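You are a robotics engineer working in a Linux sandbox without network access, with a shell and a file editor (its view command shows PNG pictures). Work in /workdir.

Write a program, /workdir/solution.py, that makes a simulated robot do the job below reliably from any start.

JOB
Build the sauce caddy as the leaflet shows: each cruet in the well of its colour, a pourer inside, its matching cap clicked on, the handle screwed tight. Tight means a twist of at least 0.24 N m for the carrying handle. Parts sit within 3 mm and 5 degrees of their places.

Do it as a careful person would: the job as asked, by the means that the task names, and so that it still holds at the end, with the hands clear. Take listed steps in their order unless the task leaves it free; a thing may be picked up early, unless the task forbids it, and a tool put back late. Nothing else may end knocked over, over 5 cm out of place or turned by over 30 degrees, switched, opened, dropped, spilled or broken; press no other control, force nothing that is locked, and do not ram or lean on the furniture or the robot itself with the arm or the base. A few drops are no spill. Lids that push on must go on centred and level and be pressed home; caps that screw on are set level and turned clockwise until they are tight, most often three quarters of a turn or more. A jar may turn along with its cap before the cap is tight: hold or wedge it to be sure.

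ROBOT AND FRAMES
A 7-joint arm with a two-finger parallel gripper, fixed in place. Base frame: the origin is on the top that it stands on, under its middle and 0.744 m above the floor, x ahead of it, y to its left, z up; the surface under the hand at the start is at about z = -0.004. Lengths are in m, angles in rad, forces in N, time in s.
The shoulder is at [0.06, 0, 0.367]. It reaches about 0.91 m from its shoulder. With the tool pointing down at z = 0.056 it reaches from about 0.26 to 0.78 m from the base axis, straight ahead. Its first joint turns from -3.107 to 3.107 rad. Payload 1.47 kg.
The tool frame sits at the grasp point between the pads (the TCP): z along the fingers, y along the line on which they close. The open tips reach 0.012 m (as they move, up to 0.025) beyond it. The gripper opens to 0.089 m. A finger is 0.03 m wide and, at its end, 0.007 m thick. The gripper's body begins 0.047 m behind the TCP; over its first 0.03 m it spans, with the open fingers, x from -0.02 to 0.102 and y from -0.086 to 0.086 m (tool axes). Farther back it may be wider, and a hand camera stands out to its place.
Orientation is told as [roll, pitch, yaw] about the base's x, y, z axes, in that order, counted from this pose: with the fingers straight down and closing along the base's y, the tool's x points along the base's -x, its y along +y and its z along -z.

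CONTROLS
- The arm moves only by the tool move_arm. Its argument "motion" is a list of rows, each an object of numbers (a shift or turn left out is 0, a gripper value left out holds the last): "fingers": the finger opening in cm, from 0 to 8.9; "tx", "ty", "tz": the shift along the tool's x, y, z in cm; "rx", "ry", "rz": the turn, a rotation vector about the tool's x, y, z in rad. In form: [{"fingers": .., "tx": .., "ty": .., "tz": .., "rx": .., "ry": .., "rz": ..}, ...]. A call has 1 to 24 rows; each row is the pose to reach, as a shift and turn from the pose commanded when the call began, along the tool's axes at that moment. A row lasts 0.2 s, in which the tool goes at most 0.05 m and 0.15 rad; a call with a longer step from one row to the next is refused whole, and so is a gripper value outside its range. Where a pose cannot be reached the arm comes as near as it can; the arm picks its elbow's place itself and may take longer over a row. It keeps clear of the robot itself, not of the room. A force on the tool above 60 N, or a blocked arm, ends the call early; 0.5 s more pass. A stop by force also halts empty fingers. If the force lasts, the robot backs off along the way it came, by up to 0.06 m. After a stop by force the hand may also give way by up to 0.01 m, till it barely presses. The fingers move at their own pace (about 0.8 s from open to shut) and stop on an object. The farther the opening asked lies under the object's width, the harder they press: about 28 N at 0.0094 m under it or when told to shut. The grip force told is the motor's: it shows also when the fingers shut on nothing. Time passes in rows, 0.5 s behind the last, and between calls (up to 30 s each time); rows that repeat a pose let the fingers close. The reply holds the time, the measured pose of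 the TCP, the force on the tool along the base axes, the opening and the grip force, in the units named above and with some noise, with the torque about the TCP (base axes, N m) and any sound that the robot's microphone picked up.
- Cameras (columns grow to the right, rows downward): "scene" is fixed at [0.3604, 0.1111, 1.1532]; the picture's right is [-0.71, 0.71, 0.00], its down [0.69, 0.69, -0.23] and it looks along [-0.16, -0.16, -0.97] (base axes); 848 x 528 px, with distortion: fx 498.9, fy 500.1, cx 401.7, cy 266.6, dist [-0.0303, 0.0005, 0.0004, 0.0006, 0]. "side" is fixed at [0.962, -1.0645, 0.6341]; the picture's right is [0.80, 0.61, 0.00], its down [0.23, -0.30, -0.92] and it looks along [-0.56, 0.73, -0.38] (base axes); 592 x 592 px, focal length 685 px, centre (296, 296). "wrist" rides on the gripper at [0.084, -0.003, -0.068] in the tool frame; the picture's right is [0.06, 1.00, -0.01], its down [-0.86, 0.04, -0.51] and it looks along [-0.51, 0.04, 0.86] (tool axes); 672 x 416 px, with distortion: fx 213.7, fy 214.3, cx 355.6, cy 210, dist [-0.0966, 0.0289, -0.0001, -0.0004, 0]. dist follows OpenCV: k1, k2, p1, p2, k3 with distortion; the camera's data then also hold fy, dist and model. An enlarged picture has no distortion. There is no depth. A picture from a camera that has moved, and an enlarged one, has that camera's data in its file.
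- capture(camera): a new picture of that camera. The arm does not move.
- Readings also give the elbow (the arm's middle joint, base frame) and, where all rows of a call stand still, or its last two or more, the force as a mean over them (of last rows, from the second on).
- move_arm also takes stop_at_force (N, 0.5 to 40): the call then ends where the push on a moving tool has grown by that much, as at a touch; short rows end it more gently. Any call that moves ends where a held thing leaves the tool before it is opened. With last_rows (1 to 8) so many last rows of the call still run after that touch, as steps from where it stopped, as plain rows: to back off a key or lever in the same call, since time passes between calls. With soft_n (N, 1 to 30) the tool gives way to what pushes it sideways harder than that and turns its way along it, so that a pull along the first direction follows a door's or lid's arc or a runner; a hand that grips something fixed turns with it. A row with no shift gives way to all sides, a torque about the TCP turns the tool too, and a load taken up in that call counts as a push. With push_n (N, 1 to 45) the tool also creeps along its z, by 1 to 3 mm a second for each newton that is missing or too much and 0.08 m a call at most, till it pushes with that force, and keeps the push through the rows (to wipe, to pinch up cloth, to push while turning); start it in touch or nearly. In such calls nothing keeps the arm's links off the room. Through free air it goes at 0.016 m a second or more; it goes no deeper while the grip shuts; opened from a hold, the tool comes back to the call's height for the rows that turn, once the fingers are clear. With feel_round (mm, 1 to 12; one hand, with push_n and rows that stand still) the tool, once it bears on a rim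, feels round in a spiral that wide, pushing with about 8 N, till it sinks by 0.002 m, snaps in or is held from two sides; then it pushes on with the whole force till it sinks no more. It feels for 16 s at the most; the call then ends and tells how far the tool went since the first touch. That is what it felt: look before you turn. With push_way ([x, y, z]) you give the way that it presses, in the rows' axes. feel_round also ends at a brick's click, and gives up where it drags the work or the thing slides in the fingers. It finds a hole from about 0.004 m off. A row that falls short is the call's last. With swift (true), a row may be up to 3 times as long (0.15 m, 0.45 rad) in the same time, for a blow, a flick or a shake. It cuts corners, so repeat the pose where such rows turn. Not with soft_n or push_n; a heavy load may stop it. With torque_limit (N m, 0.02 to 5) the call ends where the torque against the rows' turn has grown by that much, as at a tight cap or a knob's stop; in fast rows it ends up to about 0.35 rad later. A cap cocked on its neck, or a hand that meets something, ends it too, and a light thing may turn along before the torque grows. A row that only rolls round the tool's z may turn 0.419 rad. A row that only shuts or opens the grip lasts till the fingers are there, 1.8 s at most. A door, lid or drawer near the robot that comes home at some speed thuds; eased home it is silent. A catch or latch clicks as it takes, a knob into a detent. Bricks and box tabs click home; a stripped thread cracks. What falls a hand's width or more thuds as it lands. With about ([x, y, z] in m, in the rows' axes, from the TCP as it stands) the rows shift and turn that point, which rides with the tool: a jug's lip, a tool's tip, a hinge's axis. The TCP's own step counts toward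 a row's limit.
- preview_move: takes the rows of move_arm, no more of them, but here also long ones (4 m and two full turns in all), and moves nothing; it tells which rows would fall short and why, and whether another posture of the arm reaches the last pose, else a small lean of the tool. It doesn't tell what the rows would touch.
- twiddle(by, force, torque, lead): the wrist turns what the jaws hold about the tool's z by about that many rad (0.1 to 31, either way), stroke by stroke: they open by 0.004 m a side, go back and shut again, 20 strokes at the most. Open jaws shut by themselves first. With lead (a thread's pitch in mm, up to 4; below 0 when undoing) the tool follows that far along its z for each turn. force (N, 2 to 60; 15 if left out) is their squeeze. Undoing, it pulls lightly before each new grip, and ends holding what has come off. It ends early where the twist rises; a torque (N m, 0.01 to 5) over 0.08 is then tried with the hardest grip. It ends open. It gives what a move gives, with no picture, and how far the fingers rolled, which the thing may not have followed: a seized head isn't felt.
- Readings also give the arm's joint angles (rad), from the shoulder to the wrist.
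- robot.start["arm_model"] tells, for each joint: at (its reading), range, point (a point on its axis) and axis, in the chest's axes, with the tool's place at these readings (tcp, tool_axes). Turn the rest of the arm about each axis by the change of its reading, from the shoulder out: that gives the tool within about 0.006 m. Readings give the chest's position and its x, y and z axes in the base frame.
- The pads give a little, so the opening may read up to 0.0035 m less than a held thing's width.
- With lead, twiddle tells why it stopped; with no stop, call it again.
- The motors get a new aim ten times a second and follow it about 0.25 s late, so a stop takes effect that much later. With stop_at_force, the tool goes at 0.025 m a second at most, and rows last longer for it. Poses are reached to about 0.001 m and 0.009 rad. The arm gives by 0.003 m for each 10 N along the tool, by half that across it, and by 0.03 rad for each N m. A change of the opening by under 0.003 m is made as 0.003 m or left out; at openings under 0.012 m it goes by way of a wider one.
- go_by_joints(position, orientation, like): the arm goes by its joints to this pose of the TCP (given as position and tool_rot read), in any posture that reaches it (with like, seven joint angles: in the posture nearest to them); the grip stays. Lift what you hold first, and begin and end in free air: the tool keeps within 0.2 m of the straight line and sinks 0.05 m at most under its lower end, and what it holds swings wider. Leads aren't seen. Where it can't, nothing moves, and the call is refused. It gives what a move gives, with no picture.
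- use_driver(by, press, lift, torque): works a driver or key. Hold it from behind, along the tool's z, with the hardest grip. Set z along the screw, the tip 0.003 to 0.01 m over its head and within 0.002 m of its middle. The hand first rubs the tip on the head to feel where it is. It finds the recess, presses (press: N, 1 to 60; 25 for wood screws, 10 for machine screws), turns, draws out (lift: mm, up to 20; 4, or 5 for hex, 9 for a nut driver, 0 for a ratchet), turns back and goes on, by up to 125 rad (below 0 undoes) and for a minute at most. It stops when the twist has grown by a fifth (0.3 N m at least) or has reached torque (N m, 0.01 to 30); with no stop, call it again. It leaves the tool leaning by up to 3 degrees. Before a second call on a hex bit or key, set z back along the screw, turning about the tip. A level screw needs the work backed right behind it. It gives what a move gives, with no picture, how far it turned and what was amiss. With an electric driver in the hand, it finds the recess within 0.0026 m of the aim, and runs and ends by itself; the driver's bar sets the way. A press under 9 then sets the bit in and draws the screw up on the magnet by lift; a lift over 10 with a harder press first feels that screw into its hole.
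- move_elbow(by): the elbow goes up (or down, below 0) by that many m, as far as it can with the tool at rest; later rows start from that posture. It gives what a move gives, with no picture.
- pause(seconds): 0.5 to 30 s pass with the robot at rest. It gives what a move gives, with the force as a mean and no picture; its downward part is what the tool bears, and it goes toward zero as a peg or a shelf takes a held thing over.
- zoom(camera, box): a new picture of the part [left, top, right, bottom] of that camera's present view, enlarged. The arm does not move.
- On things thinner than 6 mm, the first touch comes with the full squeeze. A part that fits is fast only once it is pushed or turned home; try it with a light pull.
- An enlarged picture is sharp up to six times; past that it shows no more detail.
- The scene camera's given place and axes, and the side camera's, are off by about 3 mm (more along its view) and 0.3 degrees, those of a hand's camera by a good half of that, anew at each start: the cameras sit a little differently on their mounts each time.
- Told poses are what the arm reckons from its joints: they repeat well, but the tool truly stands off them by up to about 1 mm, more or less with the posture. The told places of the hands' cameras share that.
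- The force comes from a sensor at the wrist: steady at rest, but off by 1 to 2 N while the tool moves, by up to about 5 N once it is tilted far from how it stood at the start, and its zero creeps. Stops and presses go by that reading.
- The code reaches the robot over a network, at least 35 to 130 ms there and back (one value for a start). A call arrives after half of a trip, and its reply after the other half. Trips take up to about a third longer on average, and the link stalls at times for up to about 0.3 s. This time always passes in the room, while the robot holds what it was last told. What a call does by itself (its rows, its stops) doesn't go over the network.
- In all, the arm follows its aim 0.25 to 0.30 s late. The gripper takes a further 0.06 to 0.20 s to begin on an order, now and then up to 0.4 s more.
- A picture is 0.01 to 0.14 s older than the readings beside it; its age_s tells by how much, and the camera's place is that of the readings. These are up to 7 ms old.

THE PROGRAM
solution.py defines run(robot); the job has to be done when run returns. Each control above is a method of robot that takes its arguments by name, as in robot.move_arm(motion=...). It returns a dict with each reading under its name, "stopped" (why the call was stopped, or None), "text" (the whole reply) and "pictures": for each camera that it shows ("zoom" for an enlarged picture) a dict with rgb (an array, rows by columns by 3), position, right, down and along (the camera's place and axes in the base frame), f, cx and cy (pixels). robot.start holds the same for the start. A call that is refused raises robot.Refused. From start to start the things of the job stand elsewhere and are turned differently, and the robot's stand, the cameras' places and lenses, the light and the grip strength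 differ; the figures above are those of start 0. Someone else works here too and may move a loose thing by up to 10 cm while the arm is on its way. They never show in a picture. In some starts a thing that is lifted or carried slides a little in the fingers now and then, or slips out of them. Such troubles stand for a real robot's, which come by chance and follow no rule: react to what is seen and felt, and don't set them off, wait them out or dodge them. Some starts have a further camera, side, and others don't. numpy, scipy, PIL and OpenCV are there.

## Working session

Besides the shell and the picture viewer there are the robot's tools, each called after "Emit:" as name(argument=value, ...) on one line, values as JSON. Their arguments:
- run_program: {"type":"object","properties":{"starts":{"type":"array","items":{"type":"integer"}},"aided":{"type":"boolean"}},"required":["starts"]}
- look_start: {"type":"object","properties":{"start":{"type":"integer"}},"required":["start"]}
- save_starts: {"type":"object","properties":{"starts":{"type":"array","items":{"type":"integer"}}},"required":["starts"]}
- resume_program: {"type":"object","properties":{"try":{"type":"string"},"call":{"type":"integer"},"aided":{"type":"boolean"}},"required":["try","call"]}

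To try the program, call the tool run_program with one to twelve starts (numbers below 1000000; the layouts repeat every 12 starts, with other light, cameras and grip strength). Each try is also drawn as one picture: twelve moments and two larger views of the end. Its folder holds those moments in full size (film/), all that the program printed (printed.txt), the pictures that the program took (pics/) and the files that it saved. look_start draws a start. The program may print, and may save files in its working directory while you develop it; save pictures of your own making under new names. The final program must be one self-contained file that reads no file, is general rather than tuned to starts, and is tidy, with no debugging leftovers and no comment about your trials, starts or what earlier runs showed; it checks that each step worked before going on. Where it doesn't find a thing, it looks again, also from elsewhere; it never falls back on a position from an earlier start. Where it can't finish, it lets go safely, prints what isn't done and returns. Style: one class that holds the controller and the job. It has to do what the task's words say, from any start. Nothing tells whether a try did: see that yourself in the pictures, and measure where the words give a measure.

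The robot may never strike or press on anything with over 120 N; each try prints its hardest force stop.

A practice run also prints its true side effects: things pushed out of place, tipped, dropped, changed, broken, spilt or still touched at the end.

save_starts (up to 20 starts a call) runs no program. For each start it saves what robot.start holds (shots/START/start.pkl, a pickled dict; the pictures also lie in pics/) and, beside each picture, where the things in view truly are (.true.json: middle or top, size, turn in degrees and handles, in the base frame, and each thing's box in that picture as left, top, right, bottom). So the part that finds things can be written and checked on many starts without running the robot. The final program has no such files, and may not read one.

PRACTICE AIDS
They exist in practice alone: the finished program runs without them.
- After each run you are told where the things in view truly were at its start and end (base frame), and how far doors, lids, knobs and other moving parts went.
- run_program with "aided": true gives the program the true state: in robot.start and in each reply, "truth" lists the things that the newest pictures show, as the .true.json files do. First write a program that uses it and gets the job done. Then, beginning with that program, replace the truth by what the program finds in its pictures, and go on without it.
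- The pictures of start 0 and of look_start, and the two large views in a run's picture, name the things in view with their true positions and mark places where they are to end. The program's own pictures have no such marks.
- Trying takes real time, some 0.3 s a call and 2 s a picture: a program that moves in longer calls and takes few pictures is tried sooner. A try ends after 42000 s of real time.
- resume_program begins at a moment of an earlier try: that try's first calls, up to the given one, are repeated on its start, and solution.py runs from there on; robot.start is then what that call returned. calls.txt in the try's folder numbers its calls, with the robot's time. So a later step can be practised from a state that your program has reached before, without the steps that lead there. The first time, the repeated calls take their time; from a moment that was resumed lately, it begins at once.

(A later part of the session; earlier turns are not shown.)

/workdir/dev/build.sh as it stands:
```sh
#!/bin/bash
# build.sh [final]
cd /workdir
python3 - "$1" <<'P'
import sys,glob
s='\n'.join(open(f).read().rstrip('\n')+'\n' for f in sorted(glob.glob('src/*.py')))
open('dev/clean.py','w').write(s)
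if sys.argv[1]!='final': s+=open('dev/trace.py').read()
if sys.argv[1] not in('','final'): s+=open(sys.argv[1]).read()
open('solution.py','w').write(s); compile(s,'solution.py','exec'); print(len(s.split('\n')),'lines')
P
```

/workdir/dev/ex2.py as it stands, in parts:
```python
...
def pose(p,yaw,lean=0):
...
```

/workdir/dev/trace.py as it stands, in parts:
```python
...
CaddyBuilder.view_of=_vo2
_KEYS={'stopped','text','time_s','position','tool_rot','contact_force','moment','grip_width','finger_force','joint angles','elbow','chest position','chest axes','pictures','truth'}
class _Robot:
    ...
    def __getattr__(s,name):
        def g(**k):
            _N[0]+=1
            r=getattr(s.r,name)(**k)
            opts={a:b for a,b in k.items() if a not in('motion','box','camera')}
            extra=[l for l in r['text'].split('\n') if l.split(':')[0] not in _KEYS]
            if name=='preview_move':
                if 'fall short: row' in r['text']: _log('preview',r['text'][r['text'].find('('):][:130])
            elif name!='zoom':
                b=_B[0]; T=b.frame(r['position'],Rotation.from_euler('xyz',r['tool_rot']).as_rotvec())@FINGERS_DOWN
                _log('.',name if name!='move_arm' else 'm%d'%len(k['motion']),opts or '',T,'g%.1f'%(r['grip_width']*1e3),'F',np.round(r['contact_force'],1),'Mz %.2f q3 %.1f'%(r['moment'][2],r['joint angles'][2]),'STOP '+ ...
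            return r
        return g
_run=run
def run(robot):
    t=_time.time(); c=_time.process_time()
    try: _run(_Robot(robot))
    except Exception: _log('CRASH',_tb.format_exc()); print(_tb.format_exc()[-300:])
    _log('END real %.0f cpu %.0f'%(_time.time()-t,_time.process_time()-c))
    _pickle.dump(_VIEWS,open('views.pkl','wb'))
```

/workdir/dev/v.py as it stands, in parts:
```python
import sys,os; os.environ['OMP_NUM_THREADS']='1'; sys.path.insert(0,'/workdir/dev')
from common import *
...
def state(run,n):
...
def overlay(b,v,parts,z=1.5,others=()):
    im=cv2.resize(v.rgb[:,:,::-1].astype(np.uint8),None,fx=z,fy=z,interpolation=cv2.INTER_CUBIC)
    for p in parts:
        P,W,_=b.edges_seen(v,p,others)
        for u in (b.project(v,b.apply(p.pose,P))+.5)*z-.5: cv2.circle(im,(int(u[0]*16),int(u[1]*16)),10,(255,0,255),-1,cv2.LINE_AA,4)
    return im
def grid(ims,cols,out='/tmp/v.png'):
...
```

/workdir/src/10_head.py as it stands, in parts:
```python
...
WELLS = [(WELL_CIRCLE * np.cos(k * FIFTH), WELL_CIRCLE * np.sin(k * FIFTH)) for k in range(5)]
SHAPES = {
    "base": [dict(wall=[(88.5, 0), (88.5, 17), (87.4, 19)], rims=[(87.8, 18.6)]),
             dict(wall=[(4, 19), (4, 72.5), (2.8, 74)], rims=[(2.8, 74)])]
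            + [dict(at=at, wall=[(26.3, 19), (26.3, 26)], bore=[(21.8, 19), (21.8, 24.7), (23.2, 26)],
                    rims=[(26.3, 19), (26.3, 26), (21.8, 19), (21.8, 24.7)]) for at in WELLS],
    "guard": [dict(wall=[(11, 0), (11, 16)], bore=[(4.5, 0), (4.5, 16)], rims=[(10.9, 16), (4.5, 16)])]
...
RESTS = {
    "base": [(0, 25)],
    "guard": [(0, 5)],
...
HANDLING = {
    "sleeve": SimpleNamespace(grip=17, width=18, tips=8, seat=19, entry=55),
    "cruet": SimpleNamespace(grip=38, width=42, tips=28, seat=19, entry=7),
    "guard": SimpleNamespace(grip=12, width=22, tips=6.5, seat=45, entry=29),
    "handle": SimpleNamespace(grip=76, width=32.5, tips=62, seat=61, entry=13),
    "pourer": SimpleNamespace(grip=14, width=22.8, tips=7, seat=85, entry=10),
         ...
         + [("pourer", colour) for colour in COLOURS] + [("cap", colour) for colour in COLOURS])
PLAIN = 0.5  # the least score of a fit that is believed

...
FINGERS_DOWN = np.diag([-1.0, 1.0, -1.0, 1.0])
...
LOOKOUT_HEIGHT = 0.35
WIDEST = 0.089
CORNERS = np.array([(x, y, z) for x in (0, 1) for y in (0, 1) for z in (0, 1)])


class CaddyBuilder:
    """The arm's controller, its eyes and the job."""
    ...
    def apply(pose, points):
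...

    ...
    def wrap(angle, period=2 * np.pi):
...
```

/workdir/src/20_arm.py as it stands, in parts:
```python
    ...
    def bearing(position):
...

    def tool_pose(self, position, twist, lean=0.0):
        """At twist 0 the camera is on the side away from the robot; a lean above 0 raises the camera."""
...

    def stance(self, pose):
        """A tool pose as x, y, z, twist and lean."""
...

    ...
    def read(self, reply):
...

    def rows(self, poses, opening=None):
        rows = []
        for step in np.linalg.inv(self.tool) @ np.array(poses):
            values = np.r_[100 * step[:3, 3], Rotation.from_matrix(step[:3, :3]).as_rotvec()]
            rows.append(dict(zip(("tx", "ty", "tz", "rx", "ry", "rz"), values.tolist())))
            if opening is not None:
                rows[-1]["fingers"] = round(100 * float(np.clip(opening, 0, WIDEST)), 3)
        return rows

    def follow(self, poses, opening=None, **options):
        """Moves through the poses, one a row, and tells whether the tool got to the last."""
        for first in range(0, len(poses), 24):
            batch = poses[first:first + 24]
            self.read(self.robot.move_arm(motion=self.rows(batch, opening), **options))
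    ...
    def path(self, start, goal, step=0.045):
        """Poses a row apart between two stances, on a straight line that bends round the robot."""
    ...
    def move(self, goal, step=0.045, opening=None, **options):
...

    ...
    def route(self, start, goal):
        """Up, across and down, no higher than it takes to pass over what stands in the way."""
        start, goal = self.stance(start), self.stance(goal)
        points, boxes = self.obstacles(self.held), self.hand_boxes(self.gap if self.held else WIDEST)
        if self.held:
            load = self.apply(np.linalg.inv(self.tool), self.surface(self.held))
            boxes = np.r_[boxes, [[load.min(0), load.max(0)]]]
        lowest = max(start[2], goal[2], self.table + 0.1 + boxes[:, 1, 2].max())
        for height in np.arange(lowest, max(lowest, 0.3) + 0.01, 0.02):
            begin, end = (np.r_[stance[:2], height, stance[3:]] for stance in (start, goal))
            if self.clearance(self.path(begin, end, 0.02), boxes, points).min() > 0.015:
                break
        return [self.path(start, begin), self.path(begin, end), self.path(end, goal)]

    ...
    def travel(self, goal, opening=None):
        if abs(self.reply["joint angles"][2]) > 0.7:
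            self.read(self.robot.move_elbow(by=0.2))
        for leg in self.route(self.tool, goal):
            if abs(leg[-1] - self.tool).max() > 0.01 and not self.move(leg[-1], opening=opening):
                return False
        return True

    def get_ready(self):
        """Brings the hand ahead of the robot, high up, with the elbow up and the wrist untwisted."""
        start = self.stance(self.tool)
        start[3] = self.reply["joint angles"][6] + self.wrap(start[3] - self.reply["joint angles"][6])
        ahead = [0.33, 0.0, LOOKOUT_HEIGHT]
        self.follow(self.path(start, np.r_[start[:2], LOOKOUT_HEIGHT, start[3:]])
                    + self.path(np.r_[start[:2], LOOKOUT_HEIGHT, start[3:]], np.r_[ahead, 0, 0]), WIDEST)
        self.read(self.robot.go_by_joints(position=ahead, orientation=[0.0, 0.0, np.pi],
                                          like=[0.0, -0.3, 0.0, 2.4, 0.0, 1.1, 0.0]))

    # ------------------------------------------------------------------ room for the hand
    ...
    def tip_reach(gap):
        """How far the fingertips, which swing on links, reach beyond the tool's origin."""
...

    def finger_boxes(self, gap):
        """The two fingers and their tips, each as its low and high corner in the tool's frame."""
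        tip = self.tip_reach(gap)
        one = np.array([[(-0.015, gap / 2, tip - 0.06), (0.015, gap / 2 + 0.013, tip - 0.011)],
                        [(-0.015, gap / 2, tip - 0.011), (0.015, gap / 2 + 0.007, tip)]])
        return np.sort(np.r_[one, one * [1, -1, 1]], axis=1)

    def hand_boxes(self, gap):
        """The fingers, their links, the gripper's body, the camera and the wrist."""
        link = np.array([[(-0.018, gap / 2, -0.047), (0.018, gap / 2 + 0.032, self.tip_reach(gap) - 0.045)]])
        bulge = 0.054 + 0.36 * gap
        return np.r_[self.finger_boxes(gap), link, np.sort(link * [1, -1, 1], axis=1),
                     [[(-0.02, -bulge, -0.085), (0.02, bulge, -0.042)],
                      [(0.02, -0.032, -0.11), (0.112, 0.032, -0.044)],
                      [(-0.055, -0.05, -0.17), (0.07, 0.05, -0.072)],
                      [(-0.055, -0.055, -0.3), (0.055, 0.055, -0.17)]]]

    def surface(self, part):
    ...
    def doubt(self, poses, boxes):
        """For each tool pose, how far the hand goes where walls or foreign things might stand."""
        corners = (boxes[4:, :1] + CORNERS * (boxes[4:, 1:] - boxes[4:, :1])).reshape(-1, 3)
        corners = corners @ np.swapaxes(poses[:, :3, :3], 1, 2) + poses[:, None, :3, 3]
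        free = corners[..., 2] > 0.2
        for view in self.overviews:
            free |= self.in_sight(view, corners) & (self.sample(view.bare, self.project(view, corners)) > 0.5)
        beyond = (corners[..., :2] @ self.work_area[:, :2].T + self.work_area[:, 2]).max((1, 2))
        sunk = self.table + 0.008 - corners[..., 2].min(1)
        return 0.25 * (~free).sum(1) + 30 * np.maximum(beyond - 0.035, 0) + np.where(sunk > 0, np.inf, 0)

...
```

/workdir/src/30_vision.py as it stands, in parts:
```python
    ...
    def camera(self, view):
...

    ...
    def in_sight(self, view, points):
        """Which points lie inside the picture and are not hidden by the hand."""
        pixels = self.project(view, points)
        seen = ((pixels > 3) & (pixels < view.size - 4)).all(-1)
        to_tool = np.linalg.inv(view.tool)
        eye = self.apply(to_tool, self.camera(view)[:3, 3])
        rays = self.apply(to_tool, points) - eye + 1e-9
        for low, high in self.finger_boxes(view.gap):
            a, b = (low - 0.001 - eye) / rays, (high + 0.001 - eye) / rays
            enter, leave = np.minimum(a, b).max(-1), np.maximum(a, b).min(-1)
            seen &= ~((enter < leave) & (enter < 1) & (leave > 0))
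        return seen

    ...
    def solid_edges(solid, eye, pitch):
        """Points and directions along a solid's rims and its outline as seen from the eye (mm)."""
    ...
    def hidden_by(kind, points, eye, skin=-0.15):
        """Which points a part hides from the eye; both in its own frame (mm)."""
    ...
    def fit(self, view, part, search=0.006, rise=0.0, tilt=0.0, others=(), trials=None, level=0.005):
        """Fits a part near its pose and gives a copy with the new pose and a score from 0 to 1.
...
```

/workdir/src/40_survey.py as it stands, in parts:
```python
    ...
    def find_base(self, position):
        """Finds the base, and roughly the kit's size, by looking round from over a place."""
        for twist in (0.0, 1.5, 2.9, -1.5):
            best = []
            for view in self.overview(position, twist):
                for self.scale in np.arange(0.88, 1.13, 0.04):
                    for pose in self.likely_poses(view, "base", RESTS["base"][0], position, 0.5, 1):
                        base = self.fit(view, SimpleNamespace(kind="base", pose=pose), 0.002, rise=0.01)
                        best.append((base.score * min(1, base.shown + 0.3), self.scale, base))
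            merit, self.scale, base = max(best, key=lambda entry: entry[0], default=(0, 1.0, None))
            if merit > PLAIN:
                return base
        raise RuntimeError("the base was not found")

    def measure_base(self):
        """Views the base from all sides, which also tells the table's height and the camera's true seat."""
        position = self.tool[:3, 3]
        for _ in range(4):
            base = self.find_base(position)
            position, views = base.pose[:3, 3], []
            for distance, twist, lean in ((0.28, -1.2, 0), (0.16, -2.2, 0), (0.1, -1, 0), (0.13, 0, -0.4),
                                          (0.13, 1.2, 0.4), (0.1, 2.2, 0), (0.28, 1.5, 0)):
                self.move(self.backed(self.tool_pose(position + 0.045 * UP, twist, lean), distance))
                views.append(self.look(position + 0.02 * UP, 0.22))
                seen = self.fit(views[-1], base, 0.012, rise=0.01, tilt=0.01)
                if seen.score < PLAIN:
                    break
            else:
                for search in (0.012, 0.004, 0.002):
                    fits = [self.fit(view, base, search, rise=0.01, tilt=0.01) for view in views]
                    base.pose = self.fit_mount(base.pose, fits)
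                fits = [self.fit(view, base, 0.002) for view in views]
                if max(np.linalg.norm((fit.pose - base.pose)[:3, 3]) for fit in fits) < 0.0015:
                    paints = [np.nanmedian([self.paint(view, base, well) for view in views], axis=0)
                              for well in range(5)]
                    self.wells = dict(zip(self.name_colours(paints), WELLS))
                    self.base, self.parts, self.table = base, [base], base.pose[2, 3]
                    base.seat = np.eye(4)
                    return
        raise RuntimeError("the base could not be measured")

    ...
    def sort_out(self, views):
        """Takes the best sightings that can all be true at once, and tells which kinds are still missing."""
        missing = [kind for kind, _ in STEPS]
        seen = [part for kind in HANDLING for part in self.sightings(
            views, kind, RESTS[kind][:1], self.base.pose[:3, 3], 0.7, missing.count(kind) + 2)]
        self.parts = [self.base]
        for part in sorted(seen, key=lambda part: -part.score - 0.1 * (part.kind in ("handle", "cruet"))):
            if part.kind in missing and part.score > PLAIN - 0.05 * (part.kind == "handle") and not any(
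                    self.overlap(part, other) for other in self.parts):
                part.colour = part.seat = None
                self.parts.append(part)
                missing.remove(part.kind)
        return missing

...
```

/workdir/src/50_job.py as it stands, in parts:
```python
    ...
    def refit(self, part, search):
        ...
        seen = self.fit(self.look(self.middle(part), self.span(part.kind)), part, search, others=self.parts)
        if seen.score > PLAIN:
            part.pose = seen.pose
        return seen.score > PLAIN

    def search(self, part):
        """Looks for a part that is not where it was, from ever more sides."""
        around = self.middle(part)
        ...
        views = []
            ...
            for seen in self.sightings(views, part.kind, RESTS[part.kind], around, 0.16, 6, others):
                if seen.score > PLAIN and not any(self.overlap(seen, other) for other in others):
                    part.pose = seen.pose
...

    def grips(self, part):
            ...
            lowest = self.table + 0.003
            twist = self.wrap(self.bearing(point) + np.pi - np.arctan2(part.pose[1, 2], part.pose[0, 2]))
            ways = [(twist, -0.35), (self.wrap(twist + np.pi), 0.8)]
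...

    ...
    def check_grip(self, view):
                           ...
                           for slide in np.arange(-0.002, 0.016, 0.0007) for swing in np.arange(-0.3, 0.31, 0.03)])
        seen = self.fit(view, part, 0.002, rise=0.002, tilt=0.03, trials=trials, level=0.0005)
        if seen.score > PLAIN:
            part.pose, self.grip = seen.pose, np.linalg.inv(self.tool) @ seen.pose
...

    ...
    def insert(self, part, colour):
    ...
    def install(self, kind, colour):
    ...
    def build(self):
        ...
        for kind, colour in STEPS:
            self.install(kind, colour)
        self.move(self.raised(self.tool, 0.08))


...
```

View /tmp/v.png

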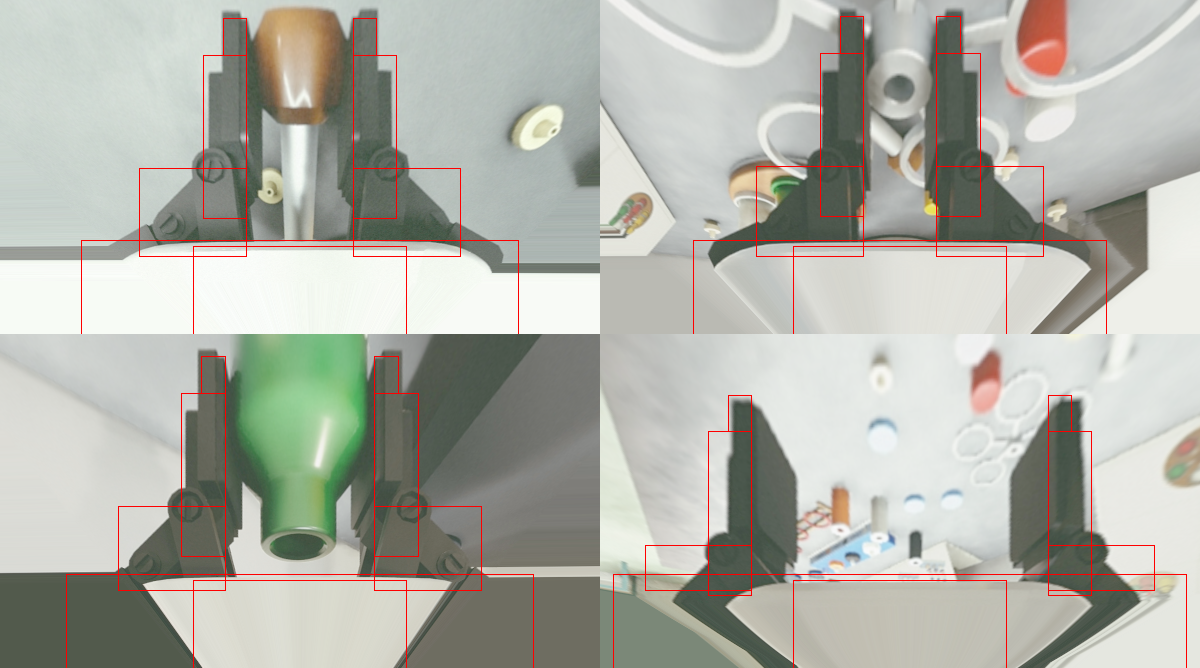

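```bash
cd /workdir && cat > dev/ed.py <<'E'
import glob
def rep(a,b,n=1):
    hits=[f for f in glob.glob('/workdir/src/*.py') if a in open(f).read()]
    c=sum(open(f).read().count(a) for f in hits)
    assert c==n or (n==0 and c),(c,a)
    for f in hits:
        s=open(f).read().replace(a,b); open(f,'w').write(s)
def meth(name,text):
    import re
    for f in glob.glob('/workdir/src/*.py'):
        s=open(f).read()
        m=re.search(r'(    @staticmethod\n)?    def %s\(.*?(?=\n    @staticmethod|\n    def |\n    # ---|\n\ndef |\Z)'%name,s,re.S)
        if m:
            open(f,'w').write(s[:m.start()]+(text.strip('\n')+'\n' if text else '')+s[m.end()+(0 if text else 1):]); return
    raise KeyError(name)
E
python3 - <<'E'
import sys; sys.path.insert(0,'/workdir/dev')
from ed import *
meth('finger_boxes','''
    def finger_boxes(self, gap):
        """The fingers with their links, and the palm, as boxes (low and high corner in the tool's frame)."""
        tip = self.tip_reach(gap)
        finger = np.array([[(-0.015, gap / 2, tip - far), (0.015, gap / 2 + thick, tip - near)]
                           for near, far, thick in FINGER])
        return np.sort(np.r_[finger, finger * [1, -1, 1], [[(-0.02, -0.045, -0.085), (0.03, 0.045, -0.047)]]], axis=1)
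''')
meth('hand_boxes','''
    def hand_boxes(self, gap):
        """The fingers, followed by the bulky boxes: the outer links, the camera, the gripper's body and the wrist."""
        bulge = 0.054 + 0.36 * gap
        return np.r_[self.finger_boxes(gap),
                     [[(-0.018, -bulge, -0.085), (0.018, bulge, self.tip_reach(gap) - 0.066)],
                      [(0.02, -0.032, -0.11), (0.112, 0.032, -0.044)],
                      [(-0.055, -0.05, -0.17), (0.07, 0.05, -0.072)],
                      [(-0.055, -0.055, -0.3), (0.055, 0.055, -0.17)]]]
''')
rep("boxes[4:, :1] + CORNERS * (boxes[4:, 1:] - boxes[4:, :1])","boxes[-4:, :1] + CORNERS * (boxes[-4:, 1:] - boxes[-4:, :1])")
rep("WIDEST = 0.089\n","WIDEST = 0.089\n# A finger's stretches: from and to how far behind its tip, and how thick.\nFINGER = ((0, 0.017, 0.007), (0.017, 0.04, 0.0115), (0.04, 0.054, 0.018), (0.054, 0.067, 0.028))\n")
meth('rows','''
    def rows(self, poses, opening=None):
        rows, turn = [], np.zeros(3)
        for step in np.linalg.inv(self.tool) @ np.array(poses):
            short = Rotation.from_matrix(step[:3, :3]).as_rotvec()
            long = short * (1 - 2 * np.pi / max(np.linalg.norm(short), 1e-9))
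            turn = short if np.linalg.norm(short - turn) < np.pi else long
            values = np.r_[100 * step[:3, 3], turn].tolist()
            rows.append(dict(zip(("tx", "ty", "tz", "rx", "ry", "rz"), values)))
            if opening is not None:
                rows[-1]["fingers"] = round(100 * float(np.clip(opening, 0, WIDEST)), 3)
        return rows
''')
rep('''        if abs(self.reply["joint angles"][2]) > 0.7:
            self.read(self.robot.move_elbow(by=0.2))
''','')
rep('''        self.read(self.robot.go_by_joints(position=ahead, orientation=[0.0, 0.0, np.pi],
                                          like=[0.0, -0.3, 0.0, 2.4, 0.0, 1.1, 0.0]))
''','''        self.unwind()

    def unwind(self):
        """Takes the posture with the elbow over the line to the hand; the hand stays where it is."""
        orientation = Rotation.from_matrix((self.tool @ FINGERS_DOWN)[:3, :3]).as_euler("xyz")
        like = [self.bearing(self.tool[:3, 3]), -0.3, 0, 2.4, 0, 1.1, self.stance(self.tool)[3]]
        self.read(self.robot.go_by_joints(position=self.tool[:3, 3].tolist(), orientation=orientation.tolist(),
                                          like=[float(angle) for angle in like]))
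''')
rep("twist = self.wrap(self.bearing(point) + np.pi - np.arctan2(","twist = self.wrap(self.bearing(point) - np.arctan2(")
rep('''        seen = self.fit(view, part, 0.002, rise=0.002, tilt=0.03, trials=trials, level=0.0005)
''','''        seen = max((self.fit(view, part, 0.002, rise=0.002, tilt=0.03, trials=start, level=0.0005)
                    for start in (part.pose[None], trials)), key=lambda fit: fit.score)
''')
rep('''            self.install(kind, colour)
''','''            if abs(self.reply["joint angles"][2]) > 1.2:
                self.move(self.tool_pose([*self.tool[:2, 3], 0.3], self.stance(self.tool)[3]))
                self.unwind()
            self.install(kind, colour)
''')
t=open('/workdir/dev/trace.py').read()
t=t.replace("'pictures','truth'}","'pictures','truth','mean force',\"joints allow a turn about the tool's z of\"}")
t=t.replace("'STOP '+r['stopped'] if r['stopped'] else '',' | '.join(extra)[:400])","'STOP' if r['stopped'] else '',re.sub('; the commanded pose now lies[^|]*| on the tool changed by as much as was asked','',' | '.join(extra))[:500])")
t=t.replace("opts or '',","opts if opts and name!='go_by_joints' else '',")
t=t.replace("_run=run\n",'''_inst=CaddyBuilder.install; _SN={}
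def _light(x,drop): return SimpleNamespace(**{k:v for k,v in vars(x).items() if k not in drop})
def _inst2(s,*a):
    d={k:v for k,v in vars(s).items() if k not in('robot','base','overviews','reply')}
    d['parts']=[_light(p,('fits','match')) for p in s.parts]; d['first_view']=_light(s.first_view,('rgb','slopes','field'))
    _SN[_N[0]]=_pickle.dumps((a,d)); _SN['ov']=[_light(v,('rgb','slopes','field')) for v in s.overviews]
    return _inst(s,*a)
CaddyBuilder.install=_inst2
_run=run
''')
t=t.replace("    _pickle.dump(_VIEWS","    _pickle.dump(_SN,open('states.pkl','wb'))\n    _pickle.dump(_VIEWS").replace("print(_tb.format_exc()[-300:])","print(_tb.format_exc()[-120:])")
open('/workdir/dev/trace.py','w').write(t)
E
dev/build.sh
```

```text
1094 lines
```

Emit:
run_program(starts=[0,10,2])

```text
start 0: the program ran to its end; ended at 316 s after 230 calls; force stops 0; side effects: none; picture: runs/010_start0/film.png
truly, at the start (base frame, m): round caddy base middle [0.284, 0.102, 0.036], turned -37.0 degrees; steel sleeve middle [0.2, -0.094, 0.01], turned 53.0 degrees; five-ring guard middle [0.554, -0.08, 0.005], turned -34.0 degrees; white cruet middle [0.433, 0.156, 0.037], turned -173.0 degrees; pourer middle [0.457, -0.282, 0.012], turned 0.0 degrees; black cruet middle [0.194, 0.233, 0.037], turned 27.0 degrees; pourer middle [0.339, -0.179, 0.012], turned 40.0 degrees; yellow cruet middle [0.366, -0.124, 0.037], turned -26.0 degrees; pourer middle [0.144, 0.356, 0.012], turned -15.0 degrees; red cruet middle [0.186, 0.404, 0.037], turned 67.0 degrees; pourer middle [0.238, 0.312, 0.012], turned -26.0 degrees; green cruet middle [0.077, 0.302, 0.037], turned 16.0 degrees; pourer middle [0.207, -0.292, 0.012], turned 141.0 degrees; carrying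 handle middle [0.407, -0.05, 0.014], turned 32.0 degrees; white cruet cap middle [0.416, -0.19, 0.014], turned -23.0 degrees; black cruet cap middle [0.077, 0.4, 0.014], turned -94.0 degrees
truly, at the end (base frame, m): round caddy base middle [0.284, 0.102, 0.036], turned -37.0 degrees; steel sleeve middle [0.284, 0.102, 0.03], turned -46.0 degrees; five-ring guard middle [0.287, 0.106, 0.052], turned -37.0 degrees; white cruet middle [0.323, 0.152, 0.057], turned -115.0 degrees; pourer middle [0.457, -0.282, 0.012], turned 0.0 degrees; black cruet middle [0.249, 0.153, 0.057], turned -82.0 degrees; pourer middle [0.339, -0.179, 0.012], turned 40.0 degrees; yellow cruet middle [0.223, 0.084, 0.057], turned 32.0 degrees; pourer middle [0.144, 0.356, 0.012], turned -15.0 degrees; red cruet middle [0.283, 0.038, 0.057], turned -6.0 degrees; pourer middle [0.238, 0.312, 0.012], turned -26.0 degrees; green cruet middle [0.344, 0.08, 0.057], turned -3.0 degrees; pourer middle [0.207, -0.292, 0.012], turned 141.0 degrees; carrying handle middle [0.306, 0.108, 0.114], turned -153.0 degrees; white cruet cap middle [0.416, -0.19, 0.014], turned -23.0 degrees; black cruet cap middle [0.077, 0.4, 0.014], turned -94.0 degrees
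File "solution.py", line 805, in search
    raise RuntimeError(f"a {part.kind} was lost")
RuntimeError: a base was lost

start 10: the program ran to its end; ended at 266 s after 166 calls; force stops 0; side effects: none; picture: runs/010_start10/film.png
truly, at the start (base frame, m): round caddy base middle [0.33, -0.128, 0.031], turned -9.0 degrees; steel sleeve middle [0.174, -0.241, 0.008], turned -11.0 degrees; five-ring guard middle [0.368, -0.403, 0.004], turned -99.0 degrees; white cruet middle [0.439, 0.134, 0.032], turned -22.0 degrees; pourer middle [0.175, -0.415, 0.01], turned 64.0 degrees; black cruet middle [0.33, 0.005, 0.032], turned -115.0 degrees; pourer middle [0.252, -0.006, 0.01], turned -55.0 degrees; yellow cruet middle [0.164, 0.113, 0.032], turned -11.0 degrees; pourer middle [0.283, -0.271, 0.01], turned 163.0 degrees; red cruet middle [0.403, 0.28, 0.032], turned -15.0 degrees; pourer middle [0.229, -0.433, 0.01], turned 14.0 degrees; green cruet middle [0.304, 0.069, 0.032], turned -84.0 degrees; pourer middle [0.146, -0.164, 0.01], turned -103.0 degrees; carrying handle middle [0.196, -0.32, 0.011], turned 41.0 degrees; white cruet cap middle [0.405, -0.021, 0.012], turned 91.0 degrees; black cruet cap middle [0.107, -0.349, 0.012], turned -118.0 degrees
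truly, at the end (base frame, m): round caddy base middle [0.33, -0.128, 0.031], turned -9.0 degrees; steel sleeve middle [0.33, -0.127, 0.025], turned 44.0 degrees; five-ring guard middle [0.368, -0.403, 0.004], turned -99.0 degrees; white cruet middle [0.439, 0.134, 0.032], turned -22.0 degrees; pourer middle [0.175, -0.415, 0.01], turned 64.0 degrees; black cruet middle [0.28, -0.103, 0.049], turned -166.0 degrees; pourer middle [0.252, -0.006, 0.01], turned -55.0 degrees; yellow cruet middle [0.292, -0.166, 0.049], turned -180.0 degrees; pourer middle [0.283, -0.271, 0.01], turned 163.0 degrees; red cruet middle [0.354, -0.177, 0.049], turned -16.0 degrees; pourer middle [0.229, -0.433, 0.01], turned 14.0 degrees; green cruet middle [0.384, -0.119, 0.049], turned 162.0 degrees; pourer middle [0.146, -0.164, 0.01], turned -103.0 degrees; carrying handle middle [0.196, -0.32, 0.011], turned 41.0 degrees; white cruet cap middle [0.405, -0.021, 0.012], turned 91.0 degrees; black cruet cap middle [0.107, -0.349, 0.012], turned -118.0 degrees
ols/robot_link.py", line 54, in _answer
Refused: it found no way there; nothing moved

start 2: the program ran to its end; ended at 344 s after 232 calls; force stops 0; side effects: none; picture: runs/010_start2/film.png
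truly, at the start (base frame, m): round caddy base middle [0.311, -0.114, 0.036], turned -99.0 degrees; steel sleeve middle [0.435, -0.227, 0.012], turned -29.0 degrees; five-ring guard middle [0.472, -0.394, 0.007], turned -62.0 degrees; white cruet middle [0.328, 0.039, 0.037], turned -116.0 degrees; pourer middle [0.135, -0.48, 0.013], turned -58.0 degrees; black cruet middle [0.399, 0.235, 0.037], turned 7.0 degrees; pourer middle [0.349, 0.101, 0.013], turned -21.0 degrees; yellow cruet middle [0.425, 0.03, 0.037], turned 143.0 degrees; pourer middle [0.236, -0.453, 0.013], turned 144.0 degrees; red cruet middle [0.417, 0.094, 0.037], turned -34.0 degrees; pourer middle [0.195, -0.26, 0.013], turned -170.0 degrees; green cruet middle [0.227, 0.01, 0.037], turned -36.0 degrees; pourer middle [0.25, 0.196, 0.013], turned 74.0 degrees; carrying handle middle [0.25, -0.396, 0.015], turned -30.0 degrees; white cruet cap middle [0.008, -0.341, 0.015], turned -89.0 degrees; black cruet cap middle [0.111, -0.247, 0.015], turned 134.0 degrees
truly, at the end (base frame, m): round caddy base middle [0.312, -0.114, 0.036], turned -99.0 degrees; steel sleeve middle [0.312, -0.114, 0.03], turned -116.0 degrees; five-ring guard middle [0.317, -0.114, 0.05], turned -99.0 degrees; white cruet middle [0.368, -0.122, 0.054], turned -102.0 degrees; pourer middle [0.135, -0.48, 0.013], turned -58.0 degrees; black cruet middle [0.337, -0.062, 0.054], turned 114.0 degrees; pourer middle [0.349, 0.101, 0.013], turned -21.0 degrees; yellow cruet middle [0.271, -0.074, 0.054], turned -43.0 degrees; pourer middle [0.236, -0.453, 0.013], turned 144.0 degrees; red cruet middle [0.261, -0.141, 0.054], turned -144.0 degrees; pourer middle [0.195, -0.26, 0.013], turned -170.0 degrees; green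 cruet middle [0.322, -0.171, 0.054], turned -64.0 degrees; pourer middle [0.25, 0.196, 0.013], turned 74.0 degrees; carrying handle middle [0.312, -0.114, 0.107], turned 111.0 degrees; white cruet cap middle [0.008, -0.341, 0.015], turned -89.0 degrees; black cruet cap middle [0.111, -0.247, 0.015], turned 134.0 degrees
File "solution.py", line 805, in search
    raise RuntimeError(f"a {part.kind} was lost")
RuntimeError: a base was lost
```

```bash
cd /workdir && sed -n '/install handle/,/install pourer/p' runs/010_start2/log.txt | grep -v " TW " | cut -c1-420;  sed -n '/> insert handle/,/install pourer/p' runs/010_start0/log.txt | grep -v " TW " | cut -c1-420; grep -h -B1 "> search base" runs/010_*/log.txt | cut -c1-150; tail -n 4 runs/010_start10/log.txt | cut -c1-150
```

```text
 283.0 #191 > install handle None
 283.0 #191  > pick handle/None@[288.8, -418.0, 12.4] ax[-0.86, 0.51, 0.04]
 283.0 #192   < best_pose P[0.22, -0.378, 0.03, 2.501, -0.35]
 283.0 #193   . m24  P[0.212, -0.315, 0.3, 1.904, -0.283] g49.6 F [0.1, -0.1, 0.3] Mz 0.01 q3 -0.0  
 288.6 #194   . m5  P[0.191, -0.36, 0.3, 2.454, -0.348] g49.6 F [0.2, 0.4, 0.2] Mz -0.01 q3 0.0  
 290.4 #195   . m4  P[0.19, -0.362, 0.124, 2.442, -0.352] g49.6 F [0.1, 0.2, 0.3] Mz 0.01 q3 -0.1  
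 291.9 #196   fit view64 handle  0.67 shown 1.00 d [0.6, -0.7, -0.0] rot [0.0, 0.0, 0.001]
 291.9 #197   . m4  P[0.208, -0.372, 0.067, 2.475, -0.346] g49.6 F [0.0, 0.2, 0.8] Mz 0.01 q3 0.1  
 293.7 #198   fit view65 handle  0.63 shown 1.00 d [-0.2, 0.0, -0.0] rot [0.0, 0.0, 0.0]
 293.7 #199   . m4  P[0.22, -0.378, 0.03, 2.506, -0.353] g49.6 F [0.2, 0.1, 0.5] Mz 0.00 q3 0.1  
 295.4 #200   . m1  P[0.22, -0.378, 0.03, 2.506, -0.353] g33.3 F [0.4, 0.2, 0.7] Mz 0.00 q3 0.1  
 296.8 #201   . m4  P[0.191, -0.361, 0.124, 2.452, -0.353] g33.3 F [0.2, -0.2, -0.1] Mz 0.01 q3 -0.0  
 299.1 #202    fit view66 handle held 0.61 shown 0.92 d [-0.2, -0.2, 0.2] rot [-0.004, -0.006, -0.005]
 299.1 #202    fit view66 handle held 0.61 shown 0.92 d [-0.2, -0.2, 0.2] rot [-0.004, -0.007, -0.005]
 299.1 #202   < check_grip True
 299.1 #202  < pick True
 299.1 #202  > stand_up handle/None@[259.7, -401.9, 106.2] ax[-0.86, 0.51, 0.04]
 299.1 #203   < best_pose P[0.25, -0.381, 0.079, 0.413, 1.182]
 299.1 #204   . m1  P[0.191, -0.361, 0.16, 2.455, -0.356] g33.3 F [0.1, -0.3, -0.2] Mz 0.01 q3 -0.1  
 300.6 #205   . m21  P[0.25, -0.381, 0.158, 0.411, 1.18] g33.3 F [1.0, 0.3, 0.2] Mz -0.13 q3 0.0  
 305.7 #206    fit view67 handle held 0.72 shown 0.91 d [-0.5, -0.2, 1.5] rot [-0.018, 0.003, -0.0]
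 305.7 #206    fit view67 handle held 0.59 shown 0.91 d [0.7, -6.9, 1.4] rot [-0.094, -0.012, -0.0]
 305.7 #206   < check_grip True
 305.7 #207   . m4  P[0.251, -0.382, 0.086, 0.411, 1.169] g33.3 F [1.3, 0.1, 0.2] Mz -0.16 q3 0.3  
 307.5 #208   . m8 {'stop_at_force': 4} P[0.25, -0.383, 0.08, 0.41, 1.161] g33.3 F [1.5, 0.0, 1.2] Mz -0.16 q3 0.3 STOP stopped in row 6: the force
 309.5 #209   . m1  P[0.25, -0.383, 0.08, 0.411, 1.161] g62.9 F [1.5, 0.1, 0.7] Mz -0.18 q3 0.3  
 310.8 #210   . m4  P[0.248, -0.345, 0.146, 0.449, 1.161] g62.9 F [1.1, 0.3, 0.5] Mz -0.13 q3 0.3  
 312.2 #210  > pick handle/None@[250.3, -396.4, -1.4]
 312.2 #211   < best_pose P[0.25, -0.396, 0.084, -0.3, 0.0]
 312.2 #212   . m1  P[0.248, -0.346, 0.184, 0.449, 1.164] g50.0 F [1.3, 0.2, 0.5] Mz -0.16 q3 0.3  
 313.9 #213   . m11  P[0.25, -0.397, 0.184, -0.292, -0.002] g50.0 F [-0.1, 0.1, 0.4] Mz 0.00 q3 -0.8  
 317.2 #214   fit view68 handle  0.58 shown 1.00 d [0.4, 1.9, 0.0] rot [0.0, 0.0, 0.0]
 317.2 #215   . m3  P[0.251, -0.394, 0.124, -0.301, -0.002] g50.0 F [0.0, -0.1, 0.1] Mz 0.01 q3 -0.8  
 318.7 #216   fit view69 handle  0.65 shown 1.00 d [-0.1, -0.8, 0.0] rot [0.0, 0.0, 0.0]
 318.7 #217   . m5  P[0.251, -0.395, 0.085, -0.301, -0.002] g50.0 F [-0.1, 0.2, 0.3] Mz 0.00 q3 -0.7  
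 320.6 #218   . m1  P[0.251, -0.395, 0.085, -0.301, -0.002] g32.9 F [0.2, 0.1, 0.4] Mz 0.00 q3 -0.7  
 322.0 #219   . m4  P[0.25, -0.395, 0.185, -0.303, -0.002] g32.9 F [0.2, 0.0, -0.3] Mz 0.01 q3 -0.8  
 323.5 #220    fit view70 handle held 0.68 shown 0.89 d [-0.1, -0.6, 0.5] rot [0.0, 0.007, 0.0]
 323.5 #220    fit view70 handle held 0.68 shown 0.89 d [-0.1, -0.6, 0.5] rot [0.0, 0.007, 0.0]
 323.5 #220   < check_grip True
 323.5 #220  < pick True
 323.5 #220  > insert handle/None@[250.0, -395.2, 99.1] None
 323.5 #221   < best_pose P[0.311, -0.113, 0.145, -0.149, 0.003]
 323.5 #222   . m1  P[0.251, -0.394, 0.203, -0.301, 0.005] g32.9 F [0.1, 0.2, -0.2] Mz 0.01 q3 -0.9  
 324.8 #223   . m7  P[0.311, -0.114, 0.202, -0.152, -0.0] g32.9 F [0.3, 0.5, 0.2] Mz -0.01 q3 -1.5  
 326.8 #224    fit view71 base  0.45 shown 0.37 d [-0.5, -0.0, -0.0] rot [-0.0, 0.0, 0.008]
 326.8 #224    > search base/@[311.9, -113.8, -1.4]
 326.8 #225     . m2  P[0.312, -0.114, 0.26, -0.152, -0.002] g88.4 F [0.1, 0.1, 0.3] Mz 0.00 q3 -1.8  
 328.6 #226     sightings base 
 328.6 #227     . m12  P[0.311, -0.114, 0.26, 1.288, -0.0] g88.4 F [-0.1, 0.2, 0.1] Mz 0.01 q3 -2.0  out of reach, approached as far as the arm can: row 12 (row 12: joint 6, 7 at its end (1 is at the shoulder); short by 0.001 m and 0.07 rad)
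 333.3 #228     sightings base 
 333.3 #229     . m12  P[0.31, -0.114, 0.26, 1.284, -0.0] g88.4 F [0.2, 0.0, 0.2] Mz 0.01 q3 -2.0  out of reach, approached as far as the arm can: row 1 (row 1: joint 6, 7 at its end (1 is at the shoulder); short by 0.001 m and 0.122 rad)
 335.9 #230     sightings base 
 335.9 #231     . m23  P[0.31, -0.114, 0.26, -1.649, 0.002] g88.4 F [0.0, -0.1, 0.2] Mz 0.01 q3 -1.9  
 343.6 #232     sightings base 
 343.6 #232 CRASH Traceback (most recent call last): |   File "solution.py", line 1089, in run |     try: _run(_Robot(robot)) |          ~~~~^^^^^^^^^^^^^^^ |   File "solution.py", line 1006, in run |     CaddyBuilder(robot).build() |     ~~~~~~~~~~~~~~~~~~~~~~~~~^^ |   File "solution.py", line 1001, in build |     self.install(kind, colour) |     ~~~~~~~~~~~~^^^^^^^^^^^^^^ |   File "solution.py", line 1084, in _inst
 343.6 #232 END real 480 cpu 87
 295.4 #217  > insert handle/None@[551.2, -84.9, 97.8] None
 295.4 #218   < best_pose P[0.283, 0.101, 0.153, 0.002, 0.012]
 295.4 #219   . m1  P[0.551, -0.084, 0.214, 0.004, 0.004] g36.3 F [-0.1, -0.4, -0.5] Mz 0.00 q3 1.7  
 296.5 #220   . m8  P[0.282, 0.1, 0.216, 0.001, 0.011] g36.3 F [0.1, -0.3, -0.5] Mz 0.00 q3 1.2  
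 298.9 #221    fit view71 base  0.43 shown 0.35 d [0.1, 0.3, -0.0] rot [-0.0, 0.0, 0.002]
 298.9 #221    > search base/@[283.9, 101.3, -3.4]
 298.9 #222     . m1  P[0.283, 0.101, 0.26, 0.005, 0.012] g88.9 F [-0.2, -0.2, -0.2] Mz 0.00 q3 1.1  
 300.4 #223     . m1  P[0.283, 0.099, 0.259, -0.01, 0.0] g88.9 F [0.0, -0.3, 0.2] Mz 0.00 q3 1.1  
 301.2 #224     sightings base 
 301.2 #225     . m12  P[0.282, 0.098, 0.26, 1.359, -0.004] g88.9 F [0.0, -0.4, 0.0] Mz 0.00 q3 1.1  out of reach, approached as far as the arm can: row 12 (row 12: joint 6, 7 at its end (1 is at the shoulder); short by 0.002 m and 0.14 rad)
 305.3 #226     sightings base 
 305.3 #227     . m12  P[0.282, 0.097, 0.26, 1.365, -0.003] g88.9 F [0.0, -0.3, 0.1] Mz 0.00 q3 1.1  out of reach, approached as far as the arm can: row 1 (row 1: joint 6, 7 at its end (1 is at the shoulder); short by 0.001 m and 0.122 rad)
 307.8 #228     sightings base 
 307.8 #229     . m23  P[0.282, 0.097, 0.26, -1.503, 0.002] g88.9 F [-0.1, -0.3, 0.1] Mz 0.00 q3 1.1  
 315.8 #230     sightings base 
 315.8 #230 CRASH Traceback (most recent call last): |   File "solution.py", line 1089, in run |     try: _run(_Robot(robot)) |          ~~~~^^^^^^^^^^^^^^^ |   File "solution.py", line 1006, in run |     CaddyBuilder(robot).build() |     ~~~~~~~~~~~~~~~~~~~~~~~~~^^ |   File "solution.py", line 1001, in build |     self.install(kind, colour) |     ~~~~~~~~~~~~^^^^^^^^^^^^^^ |   File "solution.py", line 1084, in _inst
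 315.8 #230 END real 468 cpu 86
 298.9 #221    fit view71 base  0.43 shown 0.35 d [0.1, 0.3, -0.0] rot [-0.0, 0.0, 0.002]
 298.9 #221    > search base/@[283.9, 101.3, -3.4]
--
 326.8 #224    fit view71 base  0.45 shown 0.37 d [-0.5, -0.0, -0.0] rot [-0.0, 0.0, 0.008]
 326.8 #224    > search base/@[311.9, -113.8, -1.4]
 264.8 #164   fit view63 cruet  0.63 shown 0.83 d [-0.4, -0.3, -1.4] rot [-0.003, -0.003, -0.0]
 264.8 #165 . m4  P[0.281, -0.103, 0.301, 0.45, -0.002] g51.3 F [-0.1, -0.6, 0.2] Mz 0.00 q3 -0.7  
 266.3 #166 CRASH Traceback (most recent call last): |   File "solution.py", line 1089, in run |     try: _run(_Robot(robot)) |          ~~~~^^^^^^^^^
 266.3 #166 END real 469 cpu 191
```

```bash
cd /workdir && python3 - <<'E'
import sys; sys.path.insert(0,'/workdir/dev')
from ed import *
meth('edges_seen','''
    def pieces(self, part):
        """A part by itself or, for the base, with all that has been put on it."""
        riders = [rider for rider in self.parts if part.kind == "base" and rider.seat is not None]
        return [part] + [SimpleNamespace(kind=rider.kind, pose=part.pose @ rider.seat) for rider in riders]

    def edges_seen(self, view, part, others=()):
        """The edge points of a part that the view can show, their directions (part's frame, m) and their share."""
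        unit = self.scale * 1e-3
        lens = self.camera(view)[:3, 3]
        pieces = self.pieces(part)
        others = [other for other in others if part.kind != "base" or other.seat is None]
        points, ways, count = [], [], 0
        for piece in pieces:
            eye = self.apply(np.linalg.inv(piece.pose), lens) / unit
            pitch = max(2.5 * np.linalg.norm(eye) / view.focal[0], 3.0 if len(SHAPES[part.kind]) > 1 else 0.7)
            own, along = map(np.vstack, zip(*(self.solid_edges(s, eye, pitch) for s in SHAPES[piece.kind])))
            keep = ~self.hidden_by(piece.kind, own, eye)
            count += keep.sum()
            world = self.apply(piece.pose, own * unit)
            keep &= self.in_sight(view, world)
            for other in pieces + others:
                if other is not piece and keep.any() and np.linalg.norm((other.pose - piece.pose)[:2, 3]) < 0.13:
                    inverse = np.linalg.inv(other.pose)
                    keep[keep] = ~self.hidden_by(other.kind, self.apply(inverse, world[keep]) / unit,
                                                 self.apply(inverse, lens) / unit, skin=0.3)
            points.append(world[keep])
            ways.append(along[keep] @ piece.pose[:3, :3].T)
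        points = self.apply(np.linalg.inv(part.pose), np.vstack(points))
        return points, np.vstack(ways) @ part.pose[:3, :3], len(points) / max(count, 1)
''')
rep("                    base.seat = np.eye(4)\n","                    base.seat = None\n")
rep('''                self.unwind()
            self.install''','''                try:
                    self.unwind()
                except self.robot.Refused as e:
                    self.log("REFUSED", e)
            self.install''')
t=open('/workdir/dev/trace.py').read()
t=t.replace("'Mz %.2f q3 %.1f'%(r['moment'][2],r['joint angles'][2])","'Mz %.2f q '%r['moment'][2]+' '.join('%.1f'%q for q in r['joint angles'])+' ;'")
open('/workdir/dev/trace.py','w').write(t)
E
dev/build.sh; python3 - <<'E'
import sys,time; sys.path.insert(0,'/workdir/dev')
from v import *
ims=[]
for run,n in (('010_0',71),('010_2',71),('009_10',73),('010_2',70)):
    b,v=state(run,n); b.base.seat=None; t=time.time()
    f=b.fit(v,b.base if n!=70 else b.held,.012,others=b.parts); print(f.score,f.shown,(f.pose-b.base.pose)[:3,3]*1e3,time.time()-t)
    ims.append(overlay(b,v,[f],1,b.parts[1:] if n!=70 else []))
grid(ims,2)
E
```

```text
1109 lines
0.5141888867470924 0.5 [ 0.229  0.069 -0.   ] 0.11510229110717773
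0.5359325413221774 0.515972894482091 [ 0.211  0.177 -0.   ] 0.12065005302429199
0.5092898393899837 0.44525547445255476 [-0.306  0.153 -0.   ] 0.09063982963562012
0.6211954549164889 0.8904593639575972 [ -61.894 -281.296  100.001] 0.020940303802490234
```

View /tmp/v.png

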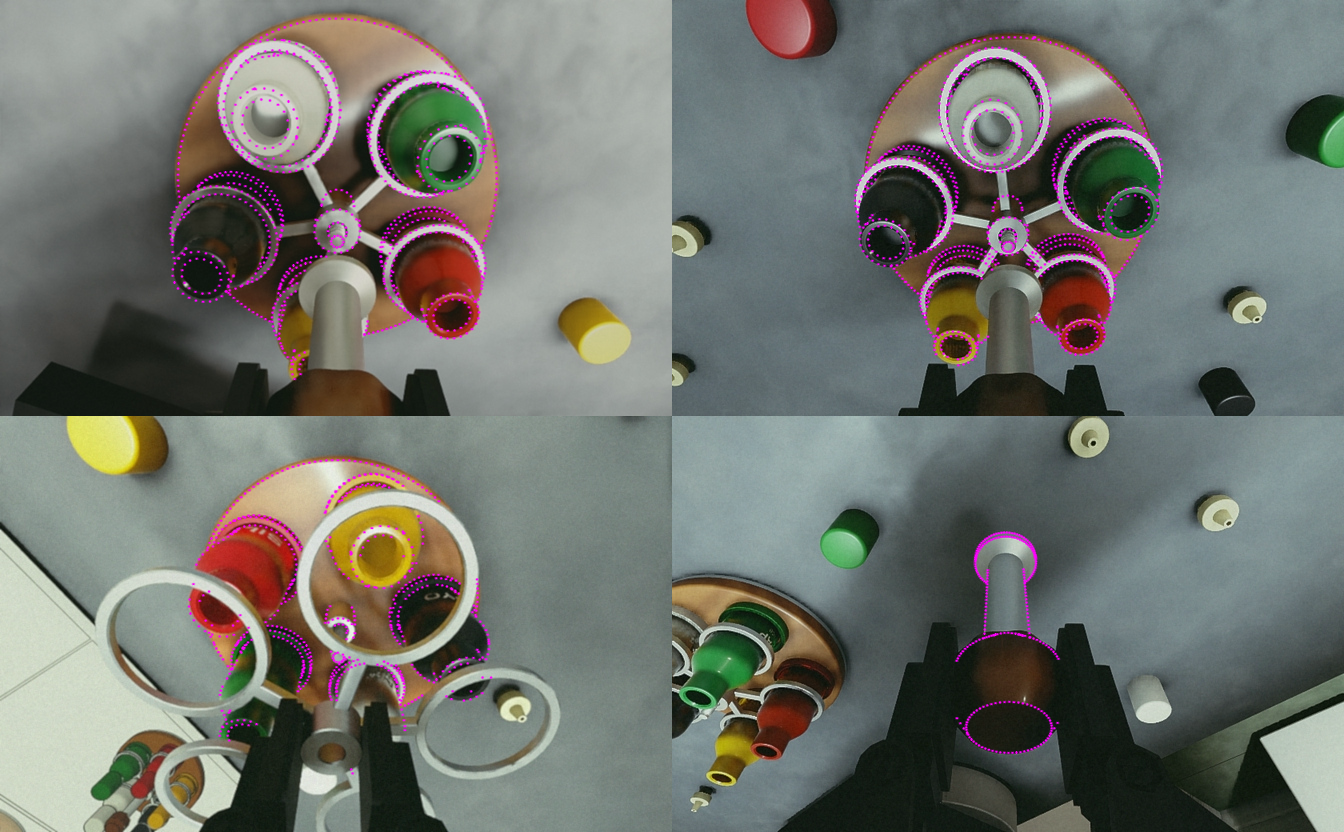

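```bash
cd /workdir && python3 - <<'E'
import sys; sys.path.insert(0,'/workdir/dev')
from ed import *
rep('''[dict(wall=[(88.5, 0), (88.5, 17), (87.4, 19)], rims=[(87.8, 18.6)]),
             dict(wall=[(4, 19), (4, 72.5), (2.8, 74)], rims=[(2.8, 74)])]
            + [dict(at=at, wall=[(26.3, 19), (26.3, 26)], bore=[(21.8, 19), (21.8, 24.7), (23.2, 26)],
                    rims=[(26.3, 19), (26.3, 26), (21.8, 19), (21.8, 24.7)]) for at in WELLS],''','''[dict(wall=[(88.5, 0), (88.5, 16), (87.4, 18)], rims=[(87.8, 17.6)]),
             dict(wall=[(4, 18), (4, 72.5), (2.8, 74)], rims=[(2.8, 74)])]
            + [dict(at=at, wall=[(26.3, 18), (26.3, 25)], bore=[(21.8, 18), (21.8, 23.7), (23.2, 25)],
                    rims=[(26.3, 18), (26.3, 25), (21.8, 18), (21.8, 23.7)]) for at in WELLS],''')
rep('"base": [(0, 25)]','"base": [(0, 24)]')
rep('seat=19, entry=55','seat=18, entry=56'); rep('seat=19,','seat=18,'); rep('seat=45, entry=29','seat=44, entry=30'); rep('seat=61, entry=13','seat=60, entry=14'); rep('seat=85','seat=84'); rep('seat=83','seat=82')
rep('''PLAIN = 0.5  # the least score of a fit that is believed''','''# The least score of a fit that is believed.
PLAIN = {"base": 0.38, "guard": 0.55, "sleeve": 0.5, "cruet": 0.45, "pourer": 0.5, "cap": 0.5, "handle": 0.45}''')
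rep('if merit > PLAIN:','if merit > 0.5:'); rep('if seen.score < PLAIN:','if seen.score < PLAIN["base"]:')
rep('part.score > PLAIN - 0.05 * (part.kind == "handle")','part.score > PLAIN[part.kind]')
rep('seen.score > PLAIN:\n                foot','seen.score > PLAIN["cruet"]:\n                foot')
rep('seen.score > PLAIN:','seen.score > PLAIN[part.kind]:',0); rep('seen.score > PLAIN\n','seen.score > PLAIN[part.kind]\n',0); rep('seen.score > PLAIN and','seen.score > PLAIN[part.kind] and')
E
dev/build.sh
```

```text
1110 lines
```

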